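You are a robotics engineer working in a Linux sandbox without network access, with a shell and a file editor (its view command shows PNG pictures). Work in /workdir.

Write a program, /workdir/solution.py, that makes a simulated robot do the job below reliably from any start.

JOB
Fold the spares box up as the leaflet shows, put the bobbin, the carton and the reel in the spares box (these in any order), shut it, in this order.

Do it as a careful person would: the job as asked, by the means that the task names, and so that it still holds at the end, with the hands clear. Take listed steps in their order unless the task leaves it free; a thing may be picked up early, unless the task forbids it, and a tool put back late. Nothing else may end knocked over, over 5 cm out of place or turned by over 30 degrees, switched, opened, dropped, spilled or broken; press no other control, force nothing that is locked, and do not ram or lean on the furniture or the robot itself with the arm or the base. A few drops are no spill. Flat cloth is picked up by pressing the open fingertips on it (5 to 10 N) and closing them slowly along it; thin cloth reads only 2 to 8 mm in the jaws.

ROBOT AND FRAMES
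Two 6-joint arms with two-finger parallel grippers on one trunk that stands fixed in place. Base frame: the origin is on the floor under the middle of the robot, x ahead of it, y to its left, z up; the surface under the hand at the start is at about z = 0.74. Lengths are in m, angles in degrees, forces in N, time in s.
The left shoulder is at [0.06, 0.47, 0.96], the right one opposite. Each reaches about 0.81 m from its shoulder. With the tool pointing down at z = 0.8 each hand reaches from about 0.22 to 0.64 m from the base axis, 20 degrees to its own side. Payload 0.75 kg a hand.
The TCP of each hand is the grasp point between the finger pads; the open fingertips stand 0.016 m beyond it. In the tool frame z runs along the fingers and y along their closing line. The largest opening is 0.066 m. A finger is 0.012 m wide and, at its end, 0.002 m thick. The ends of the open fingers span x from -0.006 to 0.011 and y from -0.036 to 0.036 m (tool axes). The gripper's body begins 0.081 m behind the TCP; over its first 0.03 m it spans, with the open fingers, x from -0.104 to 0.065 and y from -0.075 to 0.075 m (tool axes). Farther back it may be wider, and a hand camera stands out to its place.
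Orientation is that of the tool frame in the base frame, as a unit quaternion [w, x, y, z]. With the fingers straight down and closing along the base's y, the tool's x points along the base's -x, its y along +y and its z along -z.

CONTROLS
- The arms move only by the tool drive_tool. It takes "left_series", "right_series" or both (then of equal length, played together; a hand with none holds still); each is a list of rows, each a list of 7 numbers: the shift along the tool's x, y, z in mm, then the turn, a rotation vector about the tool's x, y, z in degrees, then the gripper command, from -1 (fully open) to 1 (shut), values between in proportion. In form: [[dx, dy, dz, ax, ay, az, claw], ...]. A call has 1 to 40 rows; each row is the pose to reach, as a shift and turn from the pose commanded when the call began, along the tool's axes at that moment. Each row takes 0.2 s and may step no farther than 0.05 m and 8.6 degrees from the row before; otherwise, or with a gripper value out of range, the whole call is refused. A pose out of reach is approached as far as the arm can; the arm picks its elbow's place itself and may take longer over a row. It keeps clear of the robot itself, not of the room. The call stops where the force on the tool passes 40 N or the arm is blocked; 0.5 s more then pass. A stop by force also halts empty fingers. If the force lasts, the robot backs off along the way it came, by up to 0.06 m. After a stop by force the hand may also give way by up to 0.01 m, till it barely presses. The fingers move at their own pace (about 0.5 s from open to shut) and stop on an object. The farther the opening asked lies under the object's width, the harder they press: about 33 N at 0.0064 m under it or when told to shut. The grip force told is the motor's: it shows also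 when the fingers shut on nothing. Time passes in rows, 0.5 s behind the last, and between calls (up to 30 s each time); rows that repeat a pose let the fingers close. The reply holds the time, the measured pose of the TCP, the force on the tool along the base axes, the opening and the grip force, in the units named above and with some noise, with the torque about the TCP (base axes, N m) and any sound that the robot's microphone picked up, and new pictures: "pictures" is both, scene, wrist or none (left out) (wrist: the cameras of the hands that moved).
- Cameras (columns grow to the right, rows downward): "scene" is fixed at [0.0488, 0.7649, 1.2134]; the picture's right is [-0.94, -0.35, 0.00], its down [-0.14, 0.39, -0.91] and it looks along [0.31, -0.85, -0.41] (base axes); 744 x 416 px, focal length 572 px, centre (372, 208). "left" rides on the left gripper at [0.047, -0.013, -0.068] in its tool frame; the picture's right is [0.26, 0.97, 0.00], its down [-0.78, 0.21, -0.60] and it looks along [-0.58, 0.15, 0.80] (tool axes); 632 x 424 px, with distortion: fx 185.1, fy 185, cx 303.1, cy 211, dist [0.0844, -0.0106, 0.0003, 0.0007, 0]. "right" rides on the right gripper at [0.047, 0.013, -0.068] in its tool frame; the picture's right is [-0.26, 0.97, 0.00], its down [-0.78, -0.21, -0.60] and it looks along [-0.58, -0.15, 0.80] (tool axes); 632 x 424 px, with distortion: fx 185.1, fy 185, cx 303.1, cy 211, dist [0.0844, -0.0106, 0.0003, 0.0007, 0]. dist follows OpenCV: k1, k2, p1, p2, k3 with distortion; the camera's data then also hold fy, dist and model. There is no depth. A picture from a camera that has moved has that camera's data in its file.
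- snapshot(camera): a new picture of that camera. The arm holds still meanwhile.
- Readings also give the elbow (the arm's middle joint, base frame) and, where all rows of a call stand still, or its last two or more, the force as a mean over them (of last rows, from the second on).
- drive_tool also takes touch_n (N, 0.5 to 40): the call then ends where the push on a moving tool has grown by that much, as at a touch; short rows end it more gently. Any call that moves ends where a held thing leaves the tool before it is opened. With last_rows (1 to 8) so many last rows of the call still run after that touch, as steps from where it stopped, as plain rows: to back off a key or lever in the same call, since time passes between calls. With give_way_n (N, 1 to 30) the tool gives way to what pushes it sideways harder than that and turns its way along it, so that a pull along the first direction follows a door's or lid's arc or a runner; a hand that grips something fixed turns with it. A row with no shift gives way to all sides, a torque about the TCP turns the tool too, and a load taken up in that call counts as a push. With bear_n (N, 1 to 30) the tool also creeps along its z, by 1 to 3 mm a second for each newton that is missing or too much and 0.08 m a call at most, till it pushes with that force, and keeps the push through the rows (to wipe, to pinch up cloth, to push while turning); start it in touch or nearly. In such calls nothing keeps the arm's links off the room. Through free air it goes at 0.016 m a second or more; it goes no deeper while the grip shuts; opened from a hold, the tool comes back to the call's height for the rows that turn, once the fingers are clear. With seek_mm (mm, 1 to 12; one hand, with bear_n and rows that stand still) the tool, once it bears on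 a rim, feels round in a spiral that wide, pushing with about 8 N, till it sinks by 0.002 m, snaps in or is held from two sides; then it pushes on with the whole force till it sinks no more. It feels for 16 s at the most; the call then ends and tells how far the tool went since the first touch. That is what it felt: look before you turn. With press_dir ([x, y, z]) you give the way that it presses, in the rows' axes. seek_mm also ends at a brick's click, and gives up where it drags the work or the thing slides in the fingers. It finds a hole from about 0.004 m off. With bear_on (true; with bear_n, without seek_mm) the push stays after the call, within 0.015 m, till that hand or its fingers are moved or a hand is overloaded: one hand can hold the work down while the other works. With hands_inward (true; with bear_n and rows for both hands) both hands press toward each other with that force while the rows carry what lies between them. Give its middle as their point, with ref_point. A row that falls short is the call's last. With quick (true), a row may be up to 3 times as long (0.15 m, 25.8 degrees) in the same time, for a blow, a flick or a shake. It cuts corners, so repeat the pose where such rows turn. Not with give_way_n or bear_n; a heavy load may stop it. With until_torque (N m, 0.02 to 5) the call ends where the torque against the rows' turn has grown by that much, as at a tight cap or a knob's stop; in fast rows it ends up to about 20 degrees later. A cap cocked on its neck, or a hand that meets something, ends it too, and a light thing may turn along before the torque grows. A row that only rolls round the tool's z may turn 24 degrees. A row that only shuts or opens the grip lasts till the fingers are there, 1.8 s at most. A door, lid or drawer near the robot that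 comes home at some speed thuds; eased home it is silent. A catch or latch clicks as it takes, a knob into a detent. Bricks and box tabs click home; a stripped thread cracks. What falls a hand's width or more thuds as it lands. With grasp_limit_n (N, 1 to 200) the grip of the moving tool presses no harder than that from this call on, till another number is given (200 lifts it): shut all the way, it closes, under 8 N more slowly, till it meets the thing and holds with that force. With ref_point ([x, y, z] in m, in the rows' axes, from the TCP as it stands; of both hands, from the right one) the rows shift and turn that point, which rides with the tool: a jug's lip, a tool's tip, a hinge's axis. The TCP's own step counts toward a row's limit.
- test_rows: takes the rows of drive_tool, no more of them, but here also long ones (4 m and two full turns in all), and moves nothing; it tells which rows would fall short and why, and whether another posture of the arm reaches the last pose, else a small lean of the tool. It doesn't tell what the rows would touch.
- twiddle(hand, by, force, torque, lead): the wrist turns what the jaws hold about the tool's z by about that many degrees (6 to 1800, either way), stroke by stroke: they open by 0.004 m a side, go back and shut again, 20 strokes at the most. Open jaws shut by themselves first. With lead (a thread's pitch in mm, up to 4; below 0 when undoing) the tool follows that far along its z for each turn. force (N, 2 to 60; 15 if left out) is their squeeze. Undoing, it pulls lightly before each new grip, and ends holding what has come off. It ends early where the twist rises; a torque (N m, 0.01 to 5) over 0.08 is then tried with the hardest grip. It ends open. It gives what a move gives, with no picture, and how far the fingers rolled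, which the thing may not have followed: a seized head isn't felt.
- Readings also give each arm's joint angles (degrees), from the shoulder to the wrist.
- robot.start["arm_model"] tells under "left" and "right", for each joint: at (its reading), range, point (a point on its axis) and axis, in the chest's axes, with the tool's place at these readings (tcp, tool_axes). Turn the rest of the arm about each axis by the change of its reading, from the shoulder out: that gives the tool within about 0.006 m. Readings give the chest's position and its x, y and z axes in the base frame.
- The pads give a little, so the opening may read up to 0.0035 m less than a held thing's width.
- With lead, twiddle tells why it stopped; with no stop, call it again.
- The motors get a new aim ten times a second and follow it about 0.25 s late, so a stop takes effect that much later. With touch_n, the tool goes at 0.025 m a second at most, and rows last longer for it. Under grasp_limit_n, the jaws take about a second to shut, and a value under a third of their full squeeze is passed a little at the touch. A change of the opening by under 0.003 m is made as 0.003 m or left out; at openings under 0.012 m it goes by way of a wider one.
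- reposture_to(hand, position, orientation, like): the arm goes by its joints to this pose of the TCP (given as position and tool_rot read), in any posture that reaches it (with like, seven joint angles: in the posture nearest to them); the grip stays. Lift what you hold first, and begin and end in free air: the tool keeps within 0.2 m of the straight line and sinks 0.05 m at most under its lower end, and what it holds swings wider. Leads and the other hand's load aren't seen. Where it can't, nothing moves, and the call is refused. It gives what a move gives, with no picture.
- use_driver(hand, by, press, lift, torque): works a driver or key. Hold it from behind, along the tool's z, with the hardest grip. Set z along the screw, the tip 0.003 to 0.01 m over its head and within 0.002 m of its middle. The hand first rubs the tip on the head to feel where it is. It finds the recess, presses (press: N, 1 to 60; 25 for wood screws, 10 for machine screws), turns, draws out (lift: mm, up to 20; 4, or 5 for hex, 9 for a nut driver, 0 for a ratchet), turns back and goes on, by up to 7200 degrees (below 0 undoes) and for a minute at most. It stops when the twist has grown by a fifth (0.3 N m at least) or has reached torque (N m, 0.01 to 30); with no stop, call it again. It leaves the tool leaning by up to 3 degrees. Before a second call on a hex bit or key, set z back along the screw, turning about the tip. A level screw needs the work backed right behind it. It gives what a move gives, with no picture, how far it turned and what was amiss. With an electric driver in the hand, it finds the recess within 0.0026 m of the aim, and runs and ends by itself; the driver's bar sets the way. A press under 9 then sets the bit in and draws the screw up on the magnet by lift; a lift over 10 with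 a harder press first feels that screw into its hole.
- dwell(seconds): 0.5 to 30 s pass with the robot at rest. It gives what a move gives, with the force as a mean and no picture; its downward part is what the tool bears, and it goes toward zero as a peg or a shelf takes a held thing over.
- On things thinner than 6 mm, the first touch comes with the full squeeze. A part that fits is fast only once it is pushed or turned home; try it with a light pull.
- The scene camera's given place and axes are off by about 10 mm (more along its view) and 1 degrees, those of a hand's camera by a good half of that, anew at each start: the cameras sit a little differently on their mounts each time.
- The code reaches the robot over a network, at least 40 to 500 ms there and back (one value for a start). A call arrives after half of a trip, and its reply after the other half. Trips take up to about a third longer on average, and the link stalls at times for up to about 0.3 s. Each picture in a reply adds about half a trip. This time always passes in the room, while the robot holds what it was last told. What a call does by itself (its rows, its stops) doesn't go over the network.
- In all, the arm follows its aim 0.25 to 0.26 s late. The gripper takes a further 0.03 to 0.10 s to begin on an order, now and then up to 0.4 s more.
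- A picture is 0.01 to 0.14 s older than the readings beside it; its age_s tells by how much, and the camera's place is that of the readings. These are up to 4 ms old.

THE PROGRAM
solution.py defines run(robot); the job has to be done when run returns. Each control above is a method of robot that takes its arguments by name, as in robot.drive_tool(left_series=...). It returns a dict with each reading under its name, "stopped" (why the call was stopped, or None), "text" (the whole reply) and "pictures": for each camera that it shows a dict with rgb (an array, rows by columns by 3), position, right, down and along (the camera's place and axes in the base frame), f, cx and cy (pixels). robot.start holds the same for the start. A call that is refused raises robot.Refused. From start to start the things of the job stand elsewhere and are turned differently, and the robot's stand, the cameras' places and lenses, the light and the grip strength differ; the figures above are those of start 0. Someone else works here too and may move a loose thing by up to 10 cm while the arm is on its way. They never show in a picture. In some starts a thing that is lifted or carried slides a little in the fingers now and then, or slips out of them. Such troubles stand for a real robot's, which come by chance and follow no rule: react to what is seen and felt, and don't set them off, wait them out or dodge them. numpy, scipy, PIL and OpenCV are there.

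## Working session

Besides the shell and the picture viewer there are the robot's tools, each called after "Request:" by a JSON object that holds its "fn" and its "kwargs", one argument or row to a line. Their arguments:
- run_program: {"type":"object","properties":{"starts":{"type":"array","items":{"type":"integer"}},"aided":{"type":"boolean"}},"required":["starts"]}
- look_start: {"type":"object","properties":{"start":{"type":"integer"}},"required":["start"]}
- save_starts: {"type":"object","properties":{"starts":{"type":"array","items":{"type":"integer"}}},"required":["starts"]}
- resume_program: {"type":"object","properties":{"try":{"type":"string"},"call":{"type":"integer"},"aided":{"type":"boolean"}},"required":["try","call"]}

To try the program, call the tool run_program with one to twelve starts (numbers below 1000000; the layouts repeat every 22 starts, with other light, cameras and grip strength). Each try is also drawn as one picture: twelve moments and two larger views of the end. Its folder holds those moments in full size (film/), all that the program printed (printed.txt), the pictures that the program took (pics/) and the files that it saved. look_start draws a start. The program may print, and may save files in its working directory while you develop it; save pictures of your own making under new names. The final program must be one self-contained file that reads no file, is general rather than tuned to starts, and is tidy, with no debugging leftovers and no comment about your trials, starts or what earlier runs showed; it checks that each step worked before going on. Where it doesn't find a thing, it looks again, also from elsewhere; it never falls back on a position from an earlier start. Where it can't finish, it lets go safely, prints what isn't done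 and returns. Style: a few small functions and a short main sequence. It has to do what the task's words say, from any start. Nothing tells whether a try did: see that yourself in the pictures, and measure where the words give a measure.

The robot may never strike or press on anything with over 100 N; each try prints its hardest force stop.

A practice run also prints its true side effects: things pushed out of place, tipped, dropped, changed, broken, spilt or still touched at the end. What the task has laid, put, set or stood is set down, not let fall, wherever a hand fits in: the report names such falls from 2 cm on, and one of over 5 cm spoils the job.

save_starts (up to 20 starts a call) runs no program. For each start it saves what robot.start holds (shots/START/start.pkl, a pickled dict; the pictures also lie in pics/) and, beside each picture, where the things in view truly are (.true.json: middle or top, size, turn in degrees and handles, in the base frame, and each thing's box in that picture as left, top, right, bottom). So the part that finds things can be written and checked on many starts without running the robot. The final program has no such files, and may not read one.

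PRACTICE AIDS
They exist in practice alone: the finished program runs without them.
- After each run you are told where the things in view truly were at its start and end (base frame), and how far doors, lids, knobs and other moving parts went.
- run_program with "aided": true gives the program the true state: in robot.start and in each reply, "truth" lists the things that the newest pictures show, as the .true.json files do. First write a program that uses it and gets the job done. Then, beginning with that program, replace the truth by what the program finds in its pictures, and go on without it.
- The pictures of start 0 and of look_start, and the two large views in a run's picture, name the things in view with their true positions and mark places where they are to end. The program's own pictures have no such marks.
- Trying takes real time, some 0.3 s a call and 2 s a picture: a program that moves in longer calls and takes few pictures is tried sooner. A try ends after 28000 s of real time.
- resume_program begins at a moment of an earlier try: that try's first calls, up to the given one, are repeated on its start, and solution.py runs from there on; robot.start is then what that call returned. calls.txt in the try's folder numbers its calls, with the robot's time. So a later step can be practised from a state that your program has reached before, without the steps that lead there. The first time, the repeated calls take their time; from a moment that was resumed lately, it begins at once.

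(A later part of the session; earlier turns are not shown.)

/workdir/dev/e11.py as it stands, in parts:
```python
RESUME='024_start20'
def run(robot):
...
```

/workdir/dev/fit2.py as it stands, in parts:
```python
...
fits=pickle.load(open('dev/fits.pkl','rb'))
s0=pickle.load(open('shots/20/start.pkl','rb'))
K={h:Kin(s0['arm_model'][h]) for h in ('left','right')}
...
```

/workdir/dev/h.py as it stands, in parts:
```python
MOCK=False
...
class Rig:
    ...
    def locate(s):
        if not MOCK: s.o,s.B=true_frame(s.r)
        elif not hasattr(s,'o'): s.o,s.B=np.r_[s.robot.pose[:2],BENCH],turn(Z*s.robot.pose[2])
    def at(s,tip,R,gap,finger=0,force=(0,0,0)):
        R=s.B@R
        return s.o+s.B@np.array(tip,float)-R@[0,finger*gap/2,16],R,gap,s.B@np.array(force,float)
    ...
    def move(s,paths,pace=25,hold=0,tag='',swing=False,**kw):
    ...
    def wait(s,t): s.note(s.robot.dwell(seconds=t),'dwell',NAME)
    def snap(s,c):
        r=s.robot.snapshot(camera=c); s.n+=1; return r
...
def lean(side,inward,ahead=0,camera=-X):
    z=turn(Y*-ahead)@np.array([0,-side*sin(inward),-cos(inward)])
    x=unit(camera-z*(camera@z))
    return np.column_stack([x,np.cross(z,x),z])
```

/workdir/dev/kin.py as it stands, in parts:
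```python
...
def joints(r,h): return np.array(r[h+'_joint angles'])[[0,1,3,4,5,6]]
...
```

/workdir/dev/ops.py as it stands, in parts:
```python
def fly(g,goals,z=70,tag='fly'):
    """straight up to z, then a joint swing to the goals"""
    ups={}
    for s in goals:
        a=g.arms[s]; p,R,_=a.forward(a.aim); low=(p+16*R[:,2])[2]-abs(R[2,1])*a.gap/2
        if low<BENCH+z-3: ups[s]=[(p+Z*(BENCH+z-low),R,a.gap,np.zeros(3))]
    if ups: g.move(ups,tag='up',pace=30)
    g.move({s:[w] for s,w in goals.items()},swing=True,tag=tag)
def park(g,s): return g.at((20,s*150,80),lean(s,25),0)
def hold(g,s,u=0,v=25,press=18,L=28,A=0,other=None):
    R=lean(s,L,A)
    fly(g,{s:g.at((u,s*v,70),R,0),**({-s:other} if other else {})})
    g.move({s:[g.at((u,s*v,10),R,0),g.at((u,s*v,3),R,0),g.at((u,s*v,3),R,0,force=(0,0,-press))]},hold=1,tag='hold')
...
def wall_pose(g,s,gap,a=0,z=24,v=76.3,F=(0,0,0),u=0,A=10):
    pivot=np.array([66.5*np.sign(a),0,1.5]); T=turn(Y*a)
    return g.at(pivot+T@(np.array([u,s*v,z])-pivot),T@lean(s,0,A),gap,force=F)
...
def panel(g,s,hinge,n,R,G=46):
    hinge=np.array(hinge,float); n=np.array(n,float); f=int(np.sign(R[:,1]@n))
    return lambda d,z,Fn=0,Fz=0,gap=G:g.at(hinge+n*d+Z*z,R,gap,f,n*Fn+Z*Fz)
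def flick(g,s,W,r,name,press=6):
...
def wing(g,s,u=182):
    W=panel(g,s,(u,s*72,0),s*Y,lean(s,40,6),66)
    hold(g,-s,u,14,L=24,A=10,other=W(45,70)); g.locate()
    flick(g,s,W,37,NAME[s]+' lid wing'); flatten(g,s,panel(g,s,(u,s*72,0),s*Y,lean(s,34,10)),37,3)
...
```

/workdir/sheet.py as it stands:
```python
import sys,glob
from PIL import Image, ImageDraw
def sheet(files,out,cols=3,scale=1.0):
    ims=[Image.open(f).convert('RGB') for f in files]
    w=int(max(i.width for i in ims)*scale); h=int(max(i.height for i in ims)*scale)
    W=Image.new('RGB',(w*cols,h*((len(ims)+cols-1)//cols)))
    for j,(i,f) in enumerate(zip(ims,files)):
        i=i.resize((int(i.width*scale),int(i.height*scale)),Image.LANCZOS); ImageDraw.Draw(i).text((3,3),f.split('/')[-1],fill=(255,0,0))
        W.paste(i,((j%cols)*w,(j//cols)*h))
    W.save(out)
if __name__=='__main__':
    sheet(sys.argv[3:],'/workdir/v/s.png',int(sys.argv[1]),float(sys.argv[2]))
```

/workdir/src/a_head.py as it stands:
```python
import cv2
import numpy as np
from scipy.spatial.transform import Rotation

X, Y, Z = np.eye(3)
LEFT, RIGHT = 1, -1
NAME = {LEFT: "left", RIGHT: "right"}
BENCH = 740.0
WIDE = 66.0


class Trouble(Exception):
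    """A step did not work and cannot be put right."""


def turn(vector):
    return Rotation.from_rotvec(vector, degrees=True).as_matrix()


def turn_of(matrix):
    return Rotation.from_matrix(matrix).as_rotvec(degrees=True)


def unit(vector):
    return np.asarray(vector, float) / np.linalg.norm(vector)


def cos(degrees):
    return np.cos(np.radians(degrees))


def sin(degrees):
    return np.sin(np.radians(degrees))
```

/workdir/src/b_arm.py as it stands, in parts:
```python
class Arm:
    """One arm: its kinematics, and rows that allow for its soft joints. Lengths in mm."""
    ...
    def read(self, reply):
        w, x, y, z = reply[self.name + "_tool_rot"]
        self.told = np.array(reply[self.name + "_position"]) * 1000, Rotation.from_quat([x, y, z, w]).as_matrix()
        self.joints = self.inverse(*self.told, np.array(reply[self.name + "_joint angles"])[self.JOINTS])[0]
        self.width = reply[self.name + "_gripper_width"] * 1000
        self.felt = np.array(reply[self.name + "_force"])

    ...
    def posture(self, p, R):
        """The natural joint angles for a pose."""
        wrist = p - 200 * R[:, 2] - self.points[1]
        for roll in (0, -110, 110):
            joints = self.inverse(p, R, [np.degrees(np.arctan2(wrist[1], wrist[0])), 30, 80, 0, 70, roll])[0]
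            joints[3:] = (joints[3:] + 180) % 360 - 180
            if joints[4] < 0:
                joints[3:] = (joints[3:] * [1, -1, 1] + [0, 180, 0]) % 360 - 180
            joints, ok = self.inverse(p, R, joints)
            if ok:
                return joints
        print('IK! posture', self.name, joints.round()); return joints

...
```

Request:
{"fn": "resume_program", "kwargs": {
  "try": "031_start20",
  "call": 182,
  "aided": true
}}

```text
start 20: the program ran to its end; ended at 477 s after 19 calls; force stops 0; side effects: spares roll is still touched; spares lid is still touched; picture: runs/032_start20/film.png
truly, at the start (base frame, m): spares box middle [0.359, 0.026, 0.741], turned -101.0 degrees; bobbin middle [0.453, 0.191, 0.749], turned -82.0 degrees; spares box inside top [0.361, 0.025, 0.743], turned -101.0 degrees; carton middle [0.53, 0.168, 0.748], turned 8.0 degrees; reel middle [0.463, -0.172, 0.749], turned -161.0 degrees; spares box left side middle [0.378, 0.123, 0.741], turned to -0.0 degrees (shut 90.0, open 0.0); spares box left front ear middle [0.288, 0.14, 0.741], turned to -0.0 degrees (shut 90.0, open 0.0); spares box left back ear middle [0.465, 0.106, 0.741], turned to 0.0 degrees (shut 90.0, open 0.0); spares box right side middle [0.341, -0.072, 0.741], turned to -0.0 degrees (shut 90.0, open 0.0); spares box front wall middle [0.272, 0.042, 0.741], turned to -0.0 degrees (shut 90.0, open 0.0); spares box right back ear middle [0.428, -0.088, 0.741], turned to 0.0 degrees (shut 90.0, open 0.0); spares box back wall middle [0.447, 0.009, 0.741], turned to -0.0 degrees (shut 90.0, open 0.0); spares box right front ear middle [0.251, -0.055, 0.741], turned to -0.0 degrees (shut 90.0, open 0.0); spares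 box wall top middle [0.246, 0.047, 0.741], turned to -0.0 degrees (shut 90.0, open 0.0); spares box left lid wing middle [0.549, 0.08, 0.741], turned to 0.0 degrees (shut 90.0, open 0.0); spares box inner wall middle [0.221, 0.052, 0.741], turned to 0.0 degrees (shut 90.0, open 0.0)
truly, at the end (base frame, m): spares box middle [0.318, -0.01, 0.742], turned -91.0 degrees; bobbin middle [0.453, 0.191, 0.749], turned -82.0 degrees; spares box inside top [0.32, -0.01, 0.743], turned -91.0 degrees; carton middle [0.53, 0.168, 0.748], turned 8.0 degrees; reel middle [0.462, -0.167, 0.749], turned -159.0 degrees; spares box wall top middle [0.255, -0.009, 0.787], turned to 88.1 degrees (shut 90.0, open 0.0); spares box lid flap middle [0.327, -0.01, 0.84], turned to 103.2 degrees (shut 90.0, open 0.0); spares box lid middle [0.379, -0.011, 0.811], turned to 100.3 degrees (shut 90.0, open 0.0); spares box front wall middle [0.251, -0.009, 0.764], turned to 89.4 degrees (shut 90.0, open 0.0); spares box inner wall middle [0.258, -0.009, 0.764], turned to 91.0 degrees (shut 90.0, open 0.0); spares box left side middle [0.319, 0.067, 0.764], turned to 89.1 degrees (shut 90.0, open 0.0); spares box left lid wing middle [0.367, 0.056, 0.802], turned to 105.8 degrees (shut 90.0, open 0.0); spares box left back ear middle [0.359, 0.055, 0.764], turned to 155.5 degrees (shut 90.0, open 0.0); spares box back wall middle [0.404, -0.012, 0.755], turned to 33.8 degrees (shut 90.0, open 0.0); spares box right back ear middle [0.357, -0.078, 0.764], turned to 156.5 degrees (shut 90.0, open 0.0); spares box right side middle [0.317, -0.087, 0.764], turned to 89.1 degrees (shut 90.0, open 0.0)
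truly, parts that move: spares box left side turns from 90 (shut) to 0 (open) degrees: -0 at the start, -0 to 89.1 on the way, 89.1 at the end; spares box left front ear turns from 90 (shut) to 0 (open) degrees: -0 at the start, -0 to -0 on the way, -0 at the end; spares box left back ear turns from 90 (shut) to 0 (open) degrees: 0 at the start, 0 to 172 on the way, 155.5 at the end; spares box right side turns from 90 (shut) to 0 (open) degrees: -0 at the start, -0 to 89.1 on the way, 89.1 at the end; spares box front wall turns from 90 (shut) to 0 (open) degrees: -0 at the start, -0 to 89.4 on the way, 89.4 at the end; spares box right back ear turns from 90 (shut) to 0 (open) degrees: 0 at the start, 0 to 156.6 on the way, 156.5 at the end; spares box back wall turns from 90 (shut) to 0 (open) degrees: -0 at the start, -0 to 52.5 on the way, 33.8 at the end; spares box right front ear turns from 90 (shut) to 0 (open) degrees: -0 at the start, -0 to -0 on the way, -0 at the end
183 round r e=[ 1 -2 -5] F=[-2 -2  2] w=0 LF=104 WT=88 lid=64 FW=89 IW=91 LS=89 RLW=100 LLW=101 LBE=103 BW=11 RBE=103 
184 push r e=[-1 -1 -5] F=[ 9  6 -2] w=0 lid=73 BW=20 RS=89 
185 push r e=[ 0 -1 -3] F=[ 7  6 -2] w=0 lid=81 BW=22 
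186 push r e=[0 1 1] F=[-6 -5  1] w=0 lid=85 
187 push r e=[5 0 5] F=[-5 -5  3] w=0 lid=88 
188 push r e=[15  0 15] F=[10  1  9] w=0 BW=27 RBE=122 LBE=120 
189 push r e=[6 0 7] F=[10  4  2] w=0 lid=124 BW=32 LLW=110 LBE=168 
190 spread r e=[5 1 9] F=[11  3  2] w=20 lid=121 BW=44 LBE=172 
191 spread r e=[ 5  1 10] F=[10  4  2] w=40 lid=118 BW=49 
192 spread r e=[4 1 9] F=[8 3 1] w=55 LLW=112 
193 spread r e=[4 1 9] F=[8 3 2] w=66  
194 press r e=[ 2  2 10] F=[ 8  3 10] w=66 RLW=122 LLW=122 
195 press r e=[ 1  1 12] F=[ 8  4 16] w=66 BW=51 RLW=128 LLW=128 
196 dwell l e=[-1  0  2] F=[-2  2 20] w=0 r e=[ 0  1 11] F=[ 6  2 17] w=66 RLW=132 LLW=132 
197 off r e=[4 3 8] F=[-6 -8  8] w=66 lid=120 BW=48 LLW=122 
198 off r e=[1 2 2] F=[-2 -2 -1] w=66 RLW=116 LLW=116 
199 off r e=[ 2 -1  0] F=[ 1  0 -4] w=66 lid=116 RLW=106 BW=41 LLW=107 LBE=168 
200 off r e=[ 0 -1 -2] F=[ 7  6 -2] w=66 lid=100 LBE=156 BW=34 RBE=157 
201 dwell l e=[-1  0  2] F=[ 0  2 19] w=0 r e=[ 0 -1 -1] F=[ 5  7 -1] w=66
```

```bash
cd /workdir && cat > dev/e15.py <<'E'
RESUME='029_start20'
def reear(g,s):
    W=lambda a,z=25:g.at((63.2+40*cos(a)+11*sin(a),s*(76.3-40*sin(a)+11*cos(a)),z),lean(s,12),0)
    hold(g,-s,-25,35,L=24,A=0,other=W(55,80)); g.locate()
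    g.move({s:[W(55)]+[W(a) for a in range(70,166,15)]},pace=12,tag='ear',hold=10)
    g.move({s:[W(a) for a in range(150,85,-20)]+[W(85,80)]},tag='off')
def tilt_back(g,o):
    W=lambda s,gap,a=0,**k:wall_pose(g,s,gap,a,u=38,A=30,**k)
    fly(g,{s:W(s,36,z=75) for s in NAME}); g.locate()
    g.move({s:[W(s,36),W(s,0)] for s in NAME},hold=1,tag='grip')
    g.o,g.B=np.array([275,g.o[1],BENCH]),np.eye(3)
    g.move({s:[W(s,0)] for s in NAME},pace=10,tag='carry')
    g.move({s:[W(s,0,a) for a in np.linspace(0,66,11)[1:]] for s in NAME},hold=1,tag='tilt',pictures='scene')
    g.wait(10)
    g.move({s:[W(s,0,a) for a in np.linspace(66,0,11)[1:]] for s in NAME},tag='level')
    g.o,g.B=o,np.eye(3)
    g.move({s:[W(s,0)] for s in NAME},pace=10,tag='carry')
    g.move({s:[W(s,30),W(s,30,z=75)] for s in NAME},tag='off',pictures='scene')
def sweep(g,s,a,b,off=0,F=(0,0,0),d=22):
    """closed fingers leaning in from the side, against the lid d beyond its hinge"""
    t=a+b; L=np.interp(t,(90,150),(45,30))
    p=np.array([66.6+45.4*cos(a)+d*cos(t),0,1.5+45.4*sin(a)+d*sin(t)]); n=np.array([sin(t),0,-cos(t)])
    reach=np.interp(t,(30,90,125),(18,14,1.5)); low=np.interp(t,(30,90,125),(12,8,0))
    v=np.interp(t,(90,125),(58,45))
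    return g.at(p+n*(reach+off)-Z*low*0+Y*s*v,lean(s,L,0),0,force=F)
def run(robot):
    g=Rig(robot); s=RIGHT
    for k in NAME: reear(g,k)
    tilt_back(g,np.array([320,-10,BENCH])); g.locate()
    R=lean(-s,20,12)
    fly(g,{s:park(g,s)})
    fly(g,{-s:g.at((-64,-s*45,80),R,0)})
    g.move({-s:[g.at((-64,-s*45,52),R,0),g.at((-64,-s*45,48),R,0,force=(0,0,-14))]},hold=1,tag='pin')
    p,R,gap,F=sweep(g,s,30,0,8)
    fly(g,{s:(p+s*Y*40+Z*40,R,gap,F)})
    g.move({s:[(p+s*Y*30,R,gap,F),(p,R,gap,F)]},tag='under',pictures='both')
    for a in (45,60,75,90): g.move({s:[sweep(g,s,a,0)]},pace=10,tag='bw',pictures='both')
    for b in (15,30,45,60,70,80,90): g.move({s:[sweep(g,s,90,b,F=(-3,0,0))]},pace=6,tag='lid',pictures='both')
    g.move({s:[sweep(g,s,90,90,F=(-4,0,-12))]},pace=6,tag='press',hold=5,pictures='both')
    g.move({s:[sweep(g,s,90,90,F=(-4,0,-22))]},pace=6,tag='press',hold=5,pictures='both')
    for off in (0,6,15,50): g.move({s:[sweep(g,s,90,90,off)]},pace=10,tag='off',pictures='both')
    g.wait(3)
E
./mk src/a_head.py src/b_arm.py dev/h.py dev/ops.py dev/e15.py; python3 dev/mock.py "[(320,-10,0)]"
```

```text
== (320, -10, 0)
6 fly [1, -1]  hh=3
14 tilt [1, -1]  reach=581
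time 83
```

```bash
cd /workdir && sed -i 's/    for k in NAME: reear(g,k)/    for k in NAME: reear(g,k); fly(g,{h:park(g,h) for h in NAME})/; s/np.array(\[275,/np.array([268,/' dev/e15.py && ./mk src/a_head.py src/b_arm.py dev/h.py dev/ops.py dev/e15.py; python3 dev/mock.py "[(320,-10,0)]"
```

```text
== (320, -10, 0)
time 86
```

Request:
{"fn": "resume_program", "kwargs": {
  "try": "029_start20",
  "call": 144,
  "aided": true
}}

```text
start 20: the program ran to its end; ended at 469 s after 43 calls; force stops 0; side effects: spares roll is still touched; spares lid is still touched; picture: runs/033_start20/film.png
truly, at the start (base frame, m): spares box middle [0.359, 0.026, 0.741], turned -101.0 degrees; bobbin middle [0.453, 0.191, 0.749], turned -82.0 degrees; spares box inside top [0.361, 0.025, 0.743], turned -101.0 degrees; carton middle [0.53, 0.168, 0.748], turned 8.0 degrees; reel middle [0.463, -0.172, 0.749], turned -161.0 degrees; spares box left side middle [0.378, 0.123, 0.741], turned to -0.0 degrees (shut 90.0, open 0.0); spares box left front ear middle [0.288, 0.14, 0.741], turned to -0.0 degrees (shut 90.0, open 0.0); spares box left back ear middle [0.465, 0.106, 0.741], turned to 0.0 degrees (shut 90.0, open 0.0); spares box right side middle [0.341, -0.072, 0.741], turned to -0.0 degrees (shut 90.0, open 0.0); spares box front wall middle [0.272, 0.042, 0.741], turned to -0.0 degrees (shut 90.0, open 0.0); spares box right back ear middle [0.428, -0.088, 0.741], turned to 0.0 degrees (shut 90.0, open 0.0); spares box back wall middle [0.447, 0.009, 0.741], turned to -0.0 degrees (shut 90.0, open 0.0); spares box right front ear middle [0.251, -0.055, 0.741], turned to -0.0 degrees (shut 90.0, open 0.0); spares box wall top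 middle [0.246, 0.047, 0.741], turned to -0.0 degrees (shut 90.0, open 0.0); spares box left lid wing middle [0.549, 0.08, 0.741], turned to 0.0 degrees (shut 90.0, open 0.0); spares box inner wall middle [0.221, 0.052, 0.741], turned to 0.0 degrees (shut 90.0, open 0.0)
truly, at the end (base frame, m): spares box middle [0.324, -0.011, 0.741], turned -89.0 degrees; bobbin middle [0.453, 0.191, 0.749], turned -82.0 degrees; spares box inside top [0.325, -0.011, 0.743], turned -89.0 degrees; carton middle [0.53, 0.168, 0.748], turned 8.0 degrees; reel middle [0.462, -0.167, 0.749], turned -159.0 degrees; spares box right lid wing middle [0.351, -0.08, 0.822], turned to 99.9 degrees (shut 90.0, open 0.0); spares box lid middle [0.364, -0.01, 0.831], turned to 59.5 degrees (shut 90.0, open 0.0); spares box wall top middle [0.261, -0.012, 0.787], turned to 88.0 degrees (shut 90.0, open 0.0); spares box front wall middle [0.257, -0.012, 0.764], turned to 90.4 degrees (shut 90.0, open 0.0); spares box lid flap middle [0.313, -0.011, 0.863], turned to 102.5 degrees (shut 90.0, open 0.0); spares box left side middle [0.322, 0.066, 0.764], turned to 89.8 degrees (shut 90.0, open 0.0); spares box right back ear middle [0.388, -0.061, 0.764], turned to 89.4 degrees (shut 90.0, open 0.0); spares box left lid wing middle [0.349, 0.058, 0.822], turned to 100.8 degrees (shut 90.0, open 0.0); spares box right side middle [0.325, -0.088, 0.764], turned to 90.0 degrees (shut 90.0, open 0.0); spares box back wall middle [0.398, -0.01, 0.763], turned to 71.4 degrees (shut 90.0, open 0.0); spares box left back ear middle [0.386, 0.041, 0.764], turned to 89.1 degrees (shut 90.0, open 0.0)
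truly, parts that move: spares box left side turns from 90 (shut) to 0 (open) degrees: -0 at the start, -0 to 89.9 on the way, 89.8 at the end; spares box left front ear turns from 90 (shut) to 0 (open) degrees: -0 at the start, -0 to -0 on the way, -0 at the end; spares box left back ear turns from 90 (shut) to 0 (open) degrees: 0 at the start, 0 to 172 on the way, 89.1 at the end; spares box right side turns from 90 (shut) to 0 (open) degrees: -0 at the start, -0 to 90 on the way, 90 at the end; spares box front wall turns from 90 (shut) to 0 (open) degrees: -0 at the start, -0 to 90.6 on the way, 90.4 at the end; spares box right back ear turns from 90 (shut) to 0 (open) degrees: 0 at the start, 0 to 166.3 on the way, 89.4 at the end; spares box back wall turns from 90 (shut) to 0 (open) degrees: -0 at the start, -0 to 90.7 on the way, 71.4 at the end; spares box right front ear turns from 90 (shut) to 0 (open) degrees: -0 at the start, -0 to -0 on the way, -0 at the end
=96 
149 up r e=[-2  1  1] F=[ 0 -1 -4] w=0 box [-4 -8] 1 tilt0  
150 fly l e=[ 1 -1  3] F=[ 4 -3 -2] w=0 r e=[-4  0  4] F=[ 4  4 -3] w=0 box [-4 -8] 1 tilt0  
151 fly l e=[1 0 3] F=[-3  6  1] w=0 r e=[ 0 -1  1] F=[-6 -5  0] w=0 box [-4 -8] 1 tilt0  
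152 hold l e=[-2 -1  1] F=[ 1 -4 18] w=0 box [-8  3] -3 tilt0  
153 ear r e=[ 1  0 -1] F=[ 4  7 -2] w=0 RBE=166 
154 off r e=[ 4  1 -3] F=[-1  0 -3] w=0 RBE=94 
155 up l e=[ 0 -1  0] F=[ 0  2 -4] w=0 box [-3  6] 0 tilt0 BW=6 
156 fly l e=[ 0 -1 -1] F=[ 5 -4 -3] w=0 r e=[0 1 2] F=[ 4  4 -2] w=0 box [-3  6] 0 tilt0  
157 fly l e=[0 1 0] F=[-2  6  1] w=36 r e=[-1  0  2] F=[-3 -6  1] w=36 box [-3  6] 0 tilt0  
158 grip l e=[-1 -1 -1] F=[ 1 -2  5] w=2 r e=[-1  2  2] F=[-2 -5  2] w=2  
159 carry l e=[-1 -1  0] F=[ 2 -8 -5] w=2 r e=[0 2 2] F=[ 1  9 -3] w=2  
160 tilt l e=[ 1 -1  1] F=[-9  9  2] w=2 r e=[ 4 -1  1] F=[-5 -7  3] w=2 box [42  0] -1 tilt66 LBE=94 RBE=92 BW=64 
161 dwell l e=[ 2 -1  0] F=[-5  4  3] w=2 r e=[ 4 -1  1] F=[-2 -4  2] w=2 box [42  0] -1 tilt66  
162 level l e=[ 0 -1  0] F=[-1 -1  1] w=2 r e=[0 2 2] F=[0 2 4] w=2 BW=31 
163 carry l e=[ 0 -2  0] F=[-4  5  2] w=2 r e=[1 2 2] F=[-3 -4  2] w=2 box [ 2 -1] 0 tilt0  
164 off l e=[1 0 2] F=[ 1 -2 -4] w=30 r e=[4 0 0] F=[ 0 -1 -4] w=30 box [ 2 -1] 0 tilt0  
165 fly r e=[-1  2  2] F=[ 5  3 -2] w=0  
166 fly l e=[1 0 1] F=[ 3 -6 -2] w=0  
167 pin l e=[0 2 2] F=[-2  3 20] w=0  
168 fly r e=[-1  0  1] F=[-5 -2  2] w=0 FW=91 
169 under r e=[ 0 -1 -1] F=[-4 -6  3] w=0  
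170 bw r e=[-3 -2 -8] F=[ 7  2 -5] w=0 box [1 1] 1 tilt1 BW=45 
171 bw r e=[-1 -2 -3] F=[ 7  3 -4] w=0 box [1 1] 1 tilt1 lid=37 BW=51 
172 bw r e=[ 0 -1 -2] F=[ 7  3 -3] w=0 box [1 0] 1 tilt1 lid=40 BW=60 
173 bw r e=[ 0 -1  1] F=[ 7  4 -3] w=0 box [1 0] 1 tilt1 lid=45 BW=71 
174 lid r e=[-5 -1 -1] F=[ 1  0 -3] w=0 lid=51 BW=82 
175 lid r e=[-1  2  2] F=[ 2  0 -1] w=0 BW=86 
176 lid r e=[-2  2  3] F=[ 0  0 -1] w=0 lid=54 BW=91 
177 lid r e=[0 2 7] F=[-3 -4  1] w=0 lid=57 
178 lid r e=[-2  3  4] F=[3 1 4] w=0 lid=68 
179 lid r e=[-4  1  2] F=[2 2 4] w=0 lid=78 
180 lid r e=[-5  0  1] F=[-1 -1  5] w=0 lid=86 
181 press r e=[-7  0 -4] F=[ 0 -5 14] w=0 lid=93 
182 press r e=[-7  0 -4] F=[ 1 -3 21] w=0  
183 off r e=[-5  0 -3] F=[-1 -2  4] w=0 LF=102 BW=88 
184 off r e=[-4 -1 -2] F=[ 0  0 -3] w=0 lid=85 
185 off r e=[-2  0 -4] F=[ 0  0 -4] w=0 lid=77 BW=86 
186 off r e=[-1  1  1] F=[-1 -1 -4] w=0 lid=60 RBE=90 BW=73 LBE=89 
187 dwell l e=[0 1 2] F=[ 0  2 21] w=0 r e=[1 2 3] F=[ 0  0 -3] w=0 BW=71
```

```bash
cd /workdir && ls runs/033_start20/pics | grep png | tr '\n' ' '; python3 sheet.py 4 0.62 $(ls runs/033_start20/pics/*scene.png | sed -n '1,20p')
```

```text
201_scene.png 205_scene.png 210_right.png 210_scene.png 211_right.png 211_scene.png 212_right.png 212_scene.png 213_right.png 213_scene.png 214_right.png 214_scene.png 215_right.png 215_scene.png 216_right.png 216_scene.png 217_right.png 217_scene.png 218_right.png 218_scene.png 219_right.png 219_scene.png 220_right.png 220_scene.png 221_right.png 221_scene.png 222_right.png 222_scene.png 223_right.png 223_scene.png 224_right.png 224_scene.png 225_right.png 225_scene.png 226_right.png 226_scene.png 227_right.png 227_scene.png 
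```

View /workdir/v/s.png

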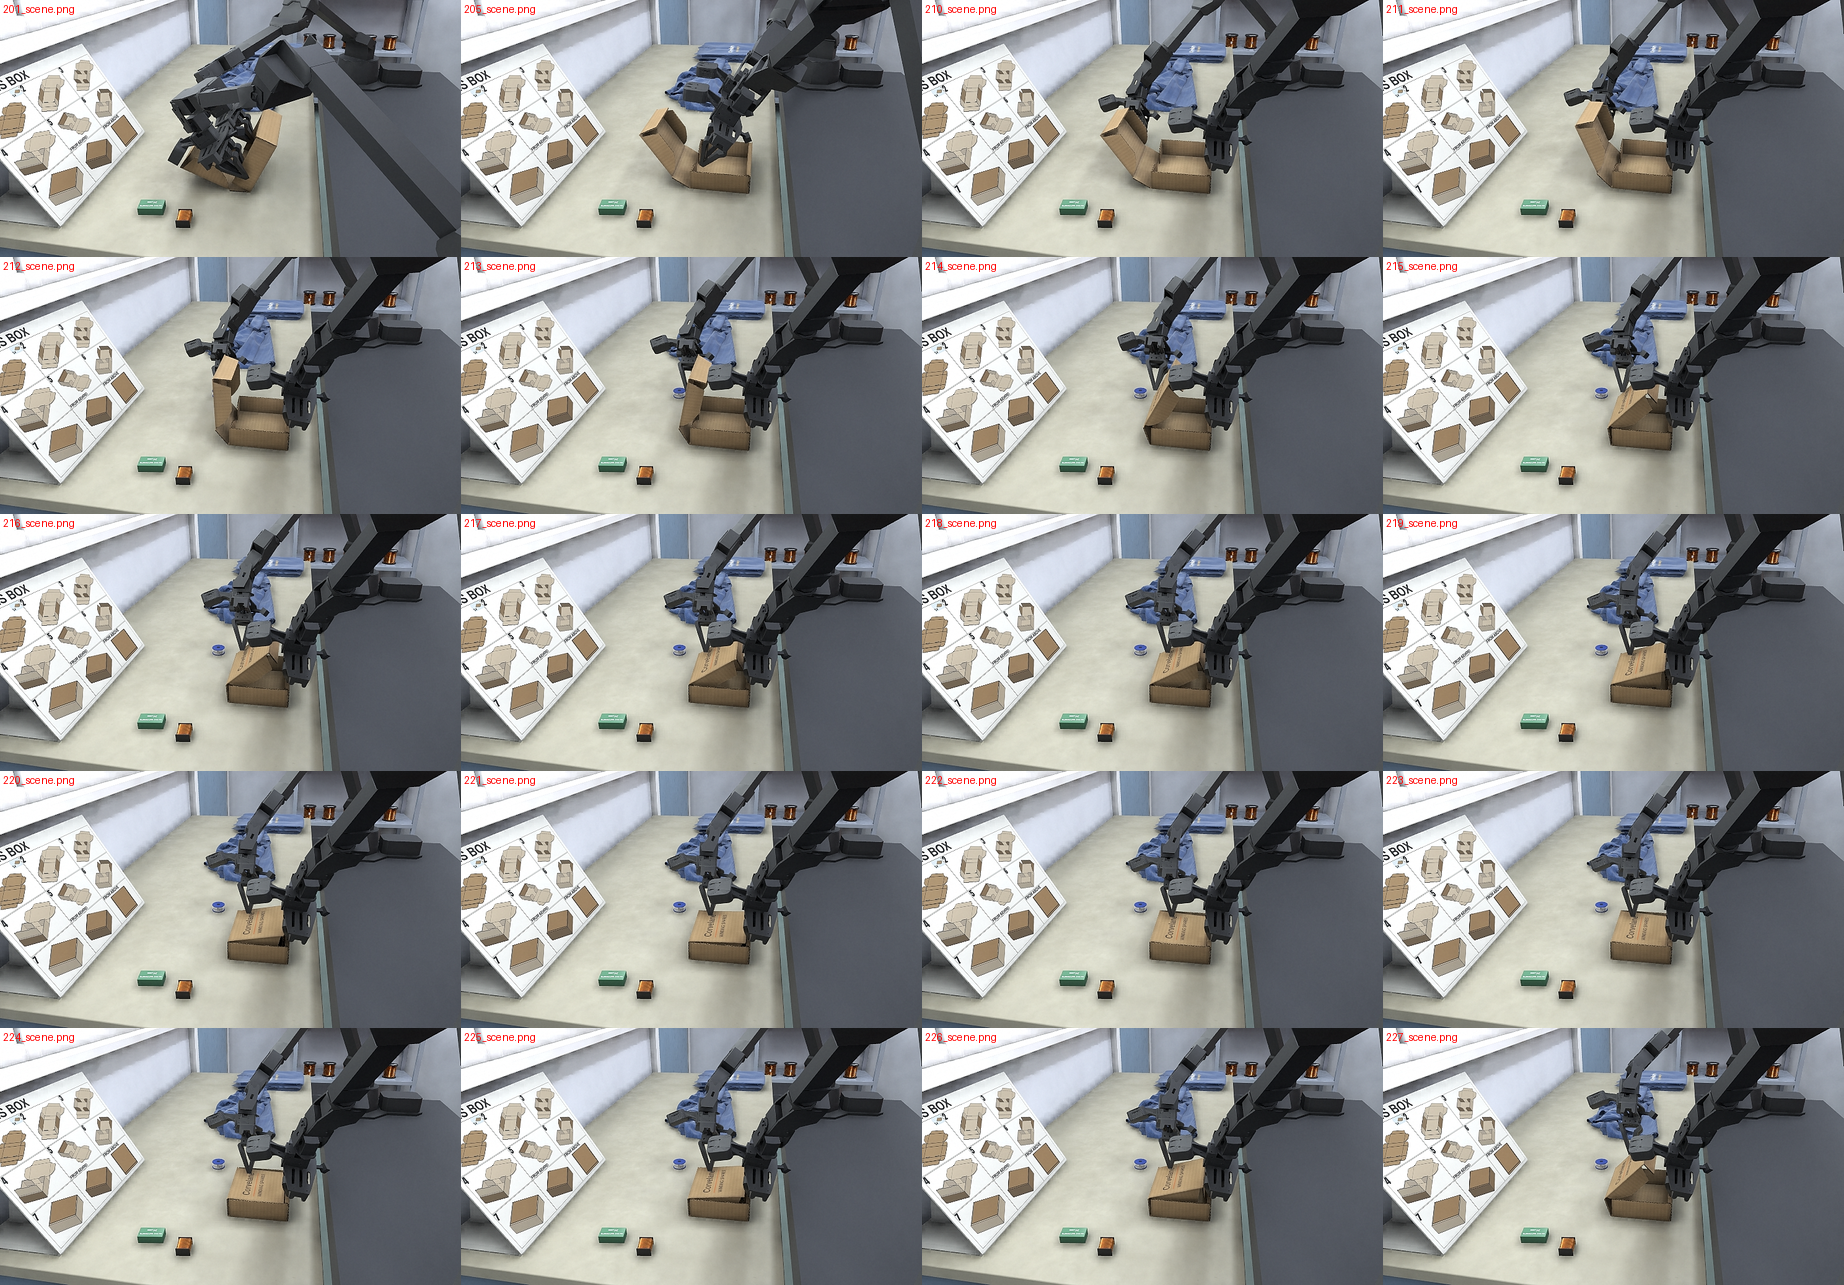

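```bash
cd /workdir && cat > dev/q5.py <<'E'
import sys,pickle
exec(open('src/a_head.py').read()+open('src/b_arm.py').read().replace("print('IK! posture', self.name, joints.round()); ","")+open('dev/h.py').read())
st=pickle.load(open('shots/20/start.pkl','rb')); a=Arm(1,st)
for x in (265,290,310):
  for y in (-30,30,90):
    print(x,y,[(L,A,int(a.posture(np.array([x,y,790.])-16*lean(1,L,A)[:,2],lean(1,L,A))[4])) for L in (0,10,25,40) for A in (12,25,35)])
E
python3 dev/q5.py
```

```text
265 -30 [(0, 12, 61), (0, 25, 58), (0, 35, 58), (10, 12, 45), (10, 25, 42), (10, 35, 43), (25, 12, 21), (25, 25, 19), (25, 35, 25), (40, 12, 7), (40, 25, 10), (40, 35, 21)]
265 30 [(0, 12, 52), (0, 25, 49), (0, 35, 51), (10, 12, 37), (10, 25, 34), (10, 35, 38), (25, 12, 14), (25, 25, 13), (25, 35, 23), (40, 12, 12), (40, 25, 17), (40, 35, 27)]
265 90 [(0, 12, 44), (0, 25, 42), (0, 35, 45), (10, 12, 30), (10, 25, 28), (10, 35, 33), (25, 12, 9), (25, 25, 10), (25, 35, 23), (40, 12, 18), (40, 25, 24), (40, 35, 33)]
290 -30 [(0, 12, 62), (0, 25, 57), (0, 35, 57), (10, 12, 46), (10, 25, 41), (10, 35, 42), (25, 12, 22), (25, 25, 18), (25, 35, 23), (40, 12, 9), (40, 25, 8), (40, 35, 19)]
290 30 [(0, 12, 52), (0, 25, 49), (0, 35, 50), (10, 12, 37), (10, 25, 34), (10, 35, 36), (25, 12, 16), (25, 25, 12), (25, 35, 20), (40, 12, 13), (40, 25, 15), (40, 35, 25)]
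290 90 [(0, 12, 45), (0, 25, 41), (0, 35, 43), (10, 12, 31), (10, 25, 27), (10, 35, 31), (25, 12, 11), (25, 25, 8), (25, 35, 21), (40, 12, 19), (40, 25, 22), (40, 35, 31)]
310 -30 [(0, 12, 63), (0, 25, 57), (0, 35, 56), (10, 12, 47), (10, 25, 41), (10, 35, 41), (25, 12, 24), (25, 25, 17), (25, 35, 21), (40, 12, 11), (40, 25, 7), (40, 35, 17)]
310 30 [(0, 12, 53), (0, 25, 48), (0, 35, 49), (10, 12, 38), (10, 25, 33), (10, 35, 35), (25, 12, 17), (25, 25, 11), (25, 35, 19), (40, 12, 14), (40, 25, 14), (40, 35, 23)]
310 90 [(0, 12, 45), (0, 25, 41), (0, 35, 42), (10, 12, 31), (10, 25, 27), (10, 35, 30), (25, 12, 13), (25, 25, 6), (25, 35, 19), (40, 12, 19), (40, 25, 21), (40, 35, 30)]
```

```bash
cd /workdir && python3 - <<'E'
s=open('dev/e15.py').read()
s=s[:s.index('def sweep')].replace('029_start20','024_start20')+'''def sweep(g,s,a,b,off=0,F=(0,0,0)):
    t=a+b; L=np.interp(t,(90,150),(45,32)); d=np.interp(t,(90,150),(6,32))
    p=np.array([66.6+45.4*cos(a)+d*cos(t),0,1.5+45.4*sin(a)+d*sin(t)]); n=np.array([sin(t),0,-cos(t)])
    reach=np.interp(t,(30,90,125,150,180),(18,14,7,5,2.5))
    return g.at(p+n*(reach+off)+Y*s*np.interp(t,(90,150),(58,35)),lean(s,L,0),0,force=F)
def flap(g,s,top=125):
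    W=panel(g,s,(235,s*22,0),X,lean(s,35,-7,s*Y))
    hold(g,-s,155,-18,L=36,A=18,other=W(45,70)); g.locate()
    flick(g,s,W,36.7,'lid flap'); q=26
    arc=lambda a,F:W(q*cos(a)+2*sin(a),1.5+q*sin(a)-2*cos(a),-F*sin(a),F*cos(a),46)
    g.move({s:[arc(a,3) for a in (80,95,110,top)]},tag='over',hold=3)
    g.move({s:[arc(a,0) for a in (105,85,65)]+[W(30,30),W(30,70)]},tag='release')
def front(g,s,u,v,z,F=0): return g.at((u,s*v,z),lean(s,10,28),0,force=(0,0,-F))
def pin_and_sweep(g,s):
    fly(g,{s:park(g,s)})
    fly(g,{-s:front(g,-s,-63,45,80)}); g.locate()
    g.move({-s:[front(g,-s,-63,45,54),front(g,-s,-63,45,50,14)]},hold=1,tag='pin')
    p,R,gap,F=sweep(g,s,30,0,8)
    fly(g,{s:(p+s*Y*40+Z*45,R,gap,F)})
    g.move({s:[(p+s*Y*30+Z*5,R,gap,F),(p,R,gap,F)]},tag='under')
    for a in (45,60,75,90): g.move({s:[sweep(g,s,a,0)]},pace=10,tag='bw')
def run(robot):
    g=Rig(robot); s=RIGHT
    W=lambda *a,**k:wall_pose(g,*a,u=35,A=0,**k)
    if MOCK: fly(g,{-s:W(-s,0),s:park(g,s)})
    R=lean(s,20)
    fly(g,{s:g.at((-62,s*20,75),R,0)})
    g.move({s:[g.at((-62,s*20,52),R,0),g.at((-62,s*20,48),R,0,force=(0,0,-14))]},hold=2,tag='seat')
    fly(g,{s:park(g,s)})
    g.o,g.B=np.array([262,-10,BENCH]),np.eye(3)
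    g.move({-s:[W(-s,0,z=25)]},pace=12,hold=1,tag='carry')
    g.move({-s:[W(-s,30),W(-s,30,z=70)]},tag='off'); g.locate()
    flap(g,s)
    for k in (RIGHT,LEFT): wing(g,k)
    fly(g,{h:park(g,h) for h in NAME})
    for k in NAME: reear(g,k); fly(g,{h:park(g,h) for h in NAME})
    tilt_back(g,np.array([345,-10,BENCH])); g.locate()
    pin_and_sweep(g,s)
    for b in (15,30,42,50): g.move({s:[sweep(g,s,90,b,F=(-3,0,0))]},pace=8,tag='lid',pictures='scene')
    g.move({-s:[front(g,-s,-63,45,50),front(g,-s,-66,45,58),front(g,-s,-95,10,66)]},tag='unpin',pictures='both'); g.locate()
    g.move({s:[sweep(g,s,90,64,F=(-3,0,0))]},pace=6,tag='lid',pictures='both')
    for p in ((-75,10,63),(-65,10,58),(-56,10,54)): g.move({-s:[front(g,-s,*p)]},pace=6,tag='tuck',pictures='both')
    g.move({s:[sweep(g,s,90,72,F=(-3,0,-3))]},pace=4,tag='lid',pictures='both')
    g.move({s:[sweep(g,s,90,79,F=(-3,0,-6))],-s:[front(g,-s,-62,10,54)]},pace=4,tag='lid',pictures='both')
    g.move({-s:[front(g,-s,-75,10,58),front(g,-s,-75,10,85),front(g,-s,-40,10,85)]},tag='over',pictures='both')
    g.move({s:[sweep(g,s,90,90,F=(-3,0,-6))],-s:[front(g,-s,-40,10,52),front(g,-s,-40,10,50,10)]},pace=6,tag='press',hold=4,pictures='both')
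    g.wait(5)
    g.move({s:[sweep(g,s,90,90),sweep(g,s,90,90,40)]},pace=10,tag='off',pictures='both')
    g.move({-s:[front(g,-s,-40,10,50),front(g,-s,-40,10,100)]},pace=10,tag='off',pictures='both')
    g.wait(10); g.snap('scene')
'''
open('dev/e16.py','w').write(s)
E
./mk src/a_head.py src/b_arm.py dev/h.py dev/ops.py dev/e16.py; python3 dev/mock.py "[(365,-10,0)]"
```

```text
== (365, -10, 0)
15 over [-1]  hh=13
44 hold [-1]  trunk=3
47 up [-1]  trunk=6
50 hold [1]  trunk=3
53 up [1]  trunk=6
65 pin [1]  trunk=9
67 under [-1]  bench=21
76 unpin [1]  trunk=8
78 tuck [1]  trunk=9
79 tuck [1]  trunk=8
83 over [1]  trunk=4
time 180
```

```bash
cd /workdir && sed -i 's/np.array(\[345,-10/np.array([358,-10/; s/hold(g,-s,-25,35,L=24/hold(g,-s,-14,35,L=24/' dev/e16.py && ./mk src/a_head.py src/b_arm.py dev/h.py dev/ops.py dev/e16.py; python3 dev/mock.py "[(365,-10,0)]"
```

```text
== (365, -10, 0)
15 over [-1]  hh=13
45 ear [1]  hh=17
46 off [1]  hh=17
51 ear [-1]  hh=17
52 off [-1]  hh=17
67 under [-1]  bench=21
76 unpin [1]  trunk=11
78 tuck [1]  trunk=11
time 180
```

Request:
{"fn": "resume_program", "kwargs": {
  "try": "024_start20",
  "call": 70,
  "aided": true
}}

```text
start 20: the program crashed; ended at 284 s after 49 calls; force stops 0; side effects: spares is still touched; spares left side is still touched; picture: runs/034_start20/film.png
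truly, at the start (base frame, m): spares box middle [0.359, 0.026, 0.741], turned -101.0 degrees; bobbin middle [0.453, 0.191, 0.749], turned -82.0 degrees; spares box inside top [0.361, 0.025, 0.743], turned -101.0 degrees; carton middle [0.53, 0.168, 0.748], turned 8.0 degrees; reel middle [0.463, -0.172, 0.749], turned -161.0 degrees; spares box left side middle [0.378, 0.123, 0.741], turned to -0.0 degrees (shut 90.0, open 0.0); spares box left front ear middle [0.288, 0.14, 0.741], turned to -0.0 degrees (shut 90.0, open 0.0); spares box left back ear middle [0.465, 0.106, 0.741], turned to 0.0 degrees (shut 90.0, open 0.0); spares box right side middle [0.341, -0.072, 0.741], turned to -0.0 degrees (shut 90.0, open 0.0); spares box front wall middle [0.272, 0.042, 0.741], turned to -0.0 degrees (shut 90.0, open 0.0); spares box right back ear middle [0.428, -0.088, 0.741], turned to 0.0 degrees (shut 90.0, open 0.0); spares box back wall middle [0.447, 0.009, 0.741], turned to -0.0 degrees (shut 90.0, open 0.0); spares box right front ear middle [0.251, -0.055, 0.741], turned to -0.0 degrees (shut 90.0, open 0.0); spares box wall top middle [0.246, 0.047, 0.741], turned to -0.0 degrees (shut 90.0, open 0.0); spares box left lid wing middle [0.549, 0.08, 0.741], turned to 0.0 degrees (shut 90.0, open 0.0); spares box inner wall middle [0.221, 0.052, 0.741], turned to 0.0 degrees (shut 90.0, open 0.0)
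truly, at the end (base frame, m): spares box middle [0.255, -0.011, 0.741], turned -90.0 degrees; bobbin middle [0.453, 0.191, 0.749], turned -82.0 degrees; carton middle [0.53, 0.168, 0.748], turned 8.0 degrees; reel middle [0.462, -0.169, 0.749], turned -162.0 degrees; spares box left side middle [0.255, 0.066, 0.764], turned to 90.2 degrees (shut 90.0, open 0.0); spares box inner wall middle [0.195, -0.01, 0.765], turned to 90.8 degrees (shut 90.0, open 0.0); spares box front wall middle [0.188, -0.01, 0.764], turned to 89.3 degrees (shut 90.0, open 0.0); spares box left back ear middle [0.316, 0.04, 0.764], turned to 95.0 degrees (shut 90.0, open 0.0); spares box wall top middle [0.191, -0.01, 0.787], turned to 88.2 degrees (shut 90.0, open 0.0); spares box right back ear middle [0.321, -0.063, 0.764], turned to 81.7 degrees (shut 90.0, open 0.0); spares box back wall middle [0.344, -0.011, 0.742], turned to 0.1 degrees (shut 90.0, open 0.0); spares box right lid wing middle [0.43, -0.081, 0.758], turned to 100.1 degrees (shut 90.0, open 0.0); spares box right side middle [0.254, -0.088, 0.764], turned to 89.0 degrees (shut 90.0, open 0.0); spares box lid middle [0.428, -0.012, 0.742], turned to -0.1 degrees (shut 90.0, open 0.0); spares box left lid wing middle [0.431, 0.057, 0.758], turned to 101.0 degrees (shut 90.0, open 0.0); spares box lid flap middle [0.496, -0.013, 0.758], turned to 67.9 degrees (shut 90.0, open 0.0)
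truly, parts that move: spares box left side turns from 90 (shut) to 0 (open) degrees: -0 at the start, -0 to 90.5 on the way, 90.2 at the end; spares box left front ear turns from 90 (shut) to 0 (open) degrees: -0 at the start, -0 to -0 on the way, -0 at the end; spares box left back ear turns from 90 (shut) to 0 (open) degrees: 0 at the start, 0 to 95 on the way, 95 at the end; spares box right side turns from 90 (shut) to 0 (open) degrees: -0 at the start, -0 to 89.1 on the way, 89 at the end; spares box front wall turns from 90 (shut) to 0 (open) degrees: -0 at the start, -0 to 90.6 on the way, 89.3 at the end; spares box right back ear turns from 90 (shut) to 0 (open) degrees: 0 at the start, 0 to 81.8 on the way, 81.7 at the end; spares box back wall turns from 90 (shut) to 0 (open) degrees: -0 at the start, -0.1 to 0.1 on the way, 0.1 at the end; spares box right front ear turns from 90 (shut) to 0 (open) degrees: -0 at the start, -0 to 90.5 on the way, 89.6 at the end
 1 -3] F=[ 0  1 -3] w=0  
116 up r e=[ 1  3 -1] F=[ 0 -1 -4] w=0 box [-2 -4] 0 tilt0  
117 fly l e=[ 1 -2  1] F=[ 3 -4 -2] w=0 r e=[-2 -3  4] F=[ 3  4 -2] w=0 box [-2 -4] 0 tilt0  
118 fly l e=[1 1 0] F=[-3  5  1] w=0 r e=[-2  1  2] F=[-3 -6  0] w=0 box [-2 -4] 0 tilt0  
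time_s: 284.4
left_position: [0.2438, 0.0244, 0.7639]
left_tool_rot: [0.009, 0.003, 0.977, -0.212]
left_force: [0.1, 0.4, 12.5]
left_moment: [0.48, -0.16, -0.01]
left_gripper_width: 0.0
left_grasp_force: 25.5
left_joint angles: [63.6, 33.4, 0.0, 107.3, 31.1, 19.3, 35.5]
left_elbow: [0.1559, 0.2779, 1.1779]
left hand out of reach, approached as far as the arm can: row 5 (row 5: the arm would meet the robot's body; short by 0.004 m and 0.0 degrees)
right_position: [0.3535, -0.0648, 0.8417]
right_tool_rot: [-0.018, 0.014, 0.993, 0.113]
right_force: [-3.9, -4.7, 1.2]
right_moment: [0.15, -0.11, -0.02]
right_gripper_width: 0.0
right_grasp_force: 23.8
right_joint angles: [50.2, 31.7, 0.0, 87.9, 12.3, 52.3, 45.0]
right_elbow: [0.1931, -0.3101, 1.1842]
left joints allow a turn about the tool's z of: [0.0, -40.0]
chest position: [-0.0002, 0.0001, 0.9601]
chest axes: [[1.0, 0.0, 0.0001], [0.0, 1.0, 0.0], [-0.0001, 0.0, 1.0]]
Traceback (most recent call last):
  File "solution.py", line 441, in run
    for k in NAME: reear(g,k); fly(g,{h:park(g,h) for h in NAME})
                   ~~~~~^^^^^
  File "solution.py", line 391, in reear
    hold(g,-s,-14,35,L=24,A=0,other=W(55,80)); g.locate()
    ~~~~^^^^^^^^^^^^^^^^^^^^^^^^^^^^^^^^^^^^^
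  File "solution.py", line 243, in hold
    g.move({s:[g.at((u,s*v,10),R,0),g.at((u,s*v,3),R,0),g.at((u,s*v,3),R,0,force=(0,0,-press))]},hold=1,tag='hold')
    ~~~~~~^^^^^^^^^^^^^^^^^^^^^^^^^^^^^^^^^^^^^^^^^^^^^^^^^^^^^^^^^^^^^^^^^^^^^^^^^^^^^^^^^^^^^^^^^^^^^^^^^^^^^^^^^
  File "solution.py", line 216, in move
    s.note(s.robot.drive_tool(**{NAME[h]+'_series':s.arms[h].rows(v[i:i+40]) for h,v in plans.items()},**kw),tag,paths)
    ~~~~~~^^^^^^^^^^^^^^^^^^^^^^^^^^^^^^^^^^^^^^^^^^^^^^^^^^^^^^^^^^^^^^^^^^^^^^^^^^^^^^^^^^^^^^^^^^^^^^^^^^^^^^^^^^^^^
  File "solution.py", line 188, in note
    if 'out of reach' in r['text']: print(r['text']); raise Exception('short')
                                                      ^^^^^^^^^^^^^^^^^^^^^^^^
Exception: short
```

```bash
cd /workdir && python3 - <<'E'
s=open('dev/e16.py').read().replace('024_start20','034_start20')
a=s.index("    W=lambda *a,**k:wall_pose(g,*a,u=35,A=0,**k)"); b=s.index("    tilt_back(g,np.array([358")
s=s[:a]+"    reear(g,RIGHT); fly(g,{h:park(g,h) for h in NAME})\n"+s[b:]
s=s.replace("hold(g,-s,-14,35,L=24","hold(g,-s,2,42,L=28")
open('dev/e17.py','w').write(s)
E
./mk src/a_head.py src/b_arm.py dev/h.py dev/ops.py dev/e17.py; python3 dev/mock.py "[(256,-10,0)]"; grep -n "flick\|over\|release" runs/034_start20/printed.txt | cut -c1-100
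```

```text
== (256, -10, 0)
8 grip [1, -1]  trunk=11
19 under [-1]  bench=21
28 unpin [1]  trunk=11
30 tuck [1]  trunk=11
time 90
12:81 flick r e=[ 4 -2  1] F=[19  4 -1] w=48 LF=34 
15:84 over r e=[ 0 -1 -3] F=[13  6 -2] w=47 LF=133 
16:85 release r e=[ 3 -3 -8] F=[-1  0 -3] w=46 LF=68 
22:91 flick r e=[-2 -6 -5] F=[ -5 -15  -1] w=66 RLW=29 
25:94 over r e=[0 3 2] F=[-3 -2  6] w=27 RLW=162 
28:97 release r e=[ 1 -2 -3] F=[ 3  2 -4] w=46 RLW=100 
34:103 flick l e=[ 2  6 -3] F=[-1 12 -3] w=66 LLW=27 
37:106 over l e=[ 1 -1  0] F=[-5  7  5] w=25 LLW=169 
40:109 release l e=[-1  1 -6] F=[ 0  0 -4] w=46 LLW=101 
```

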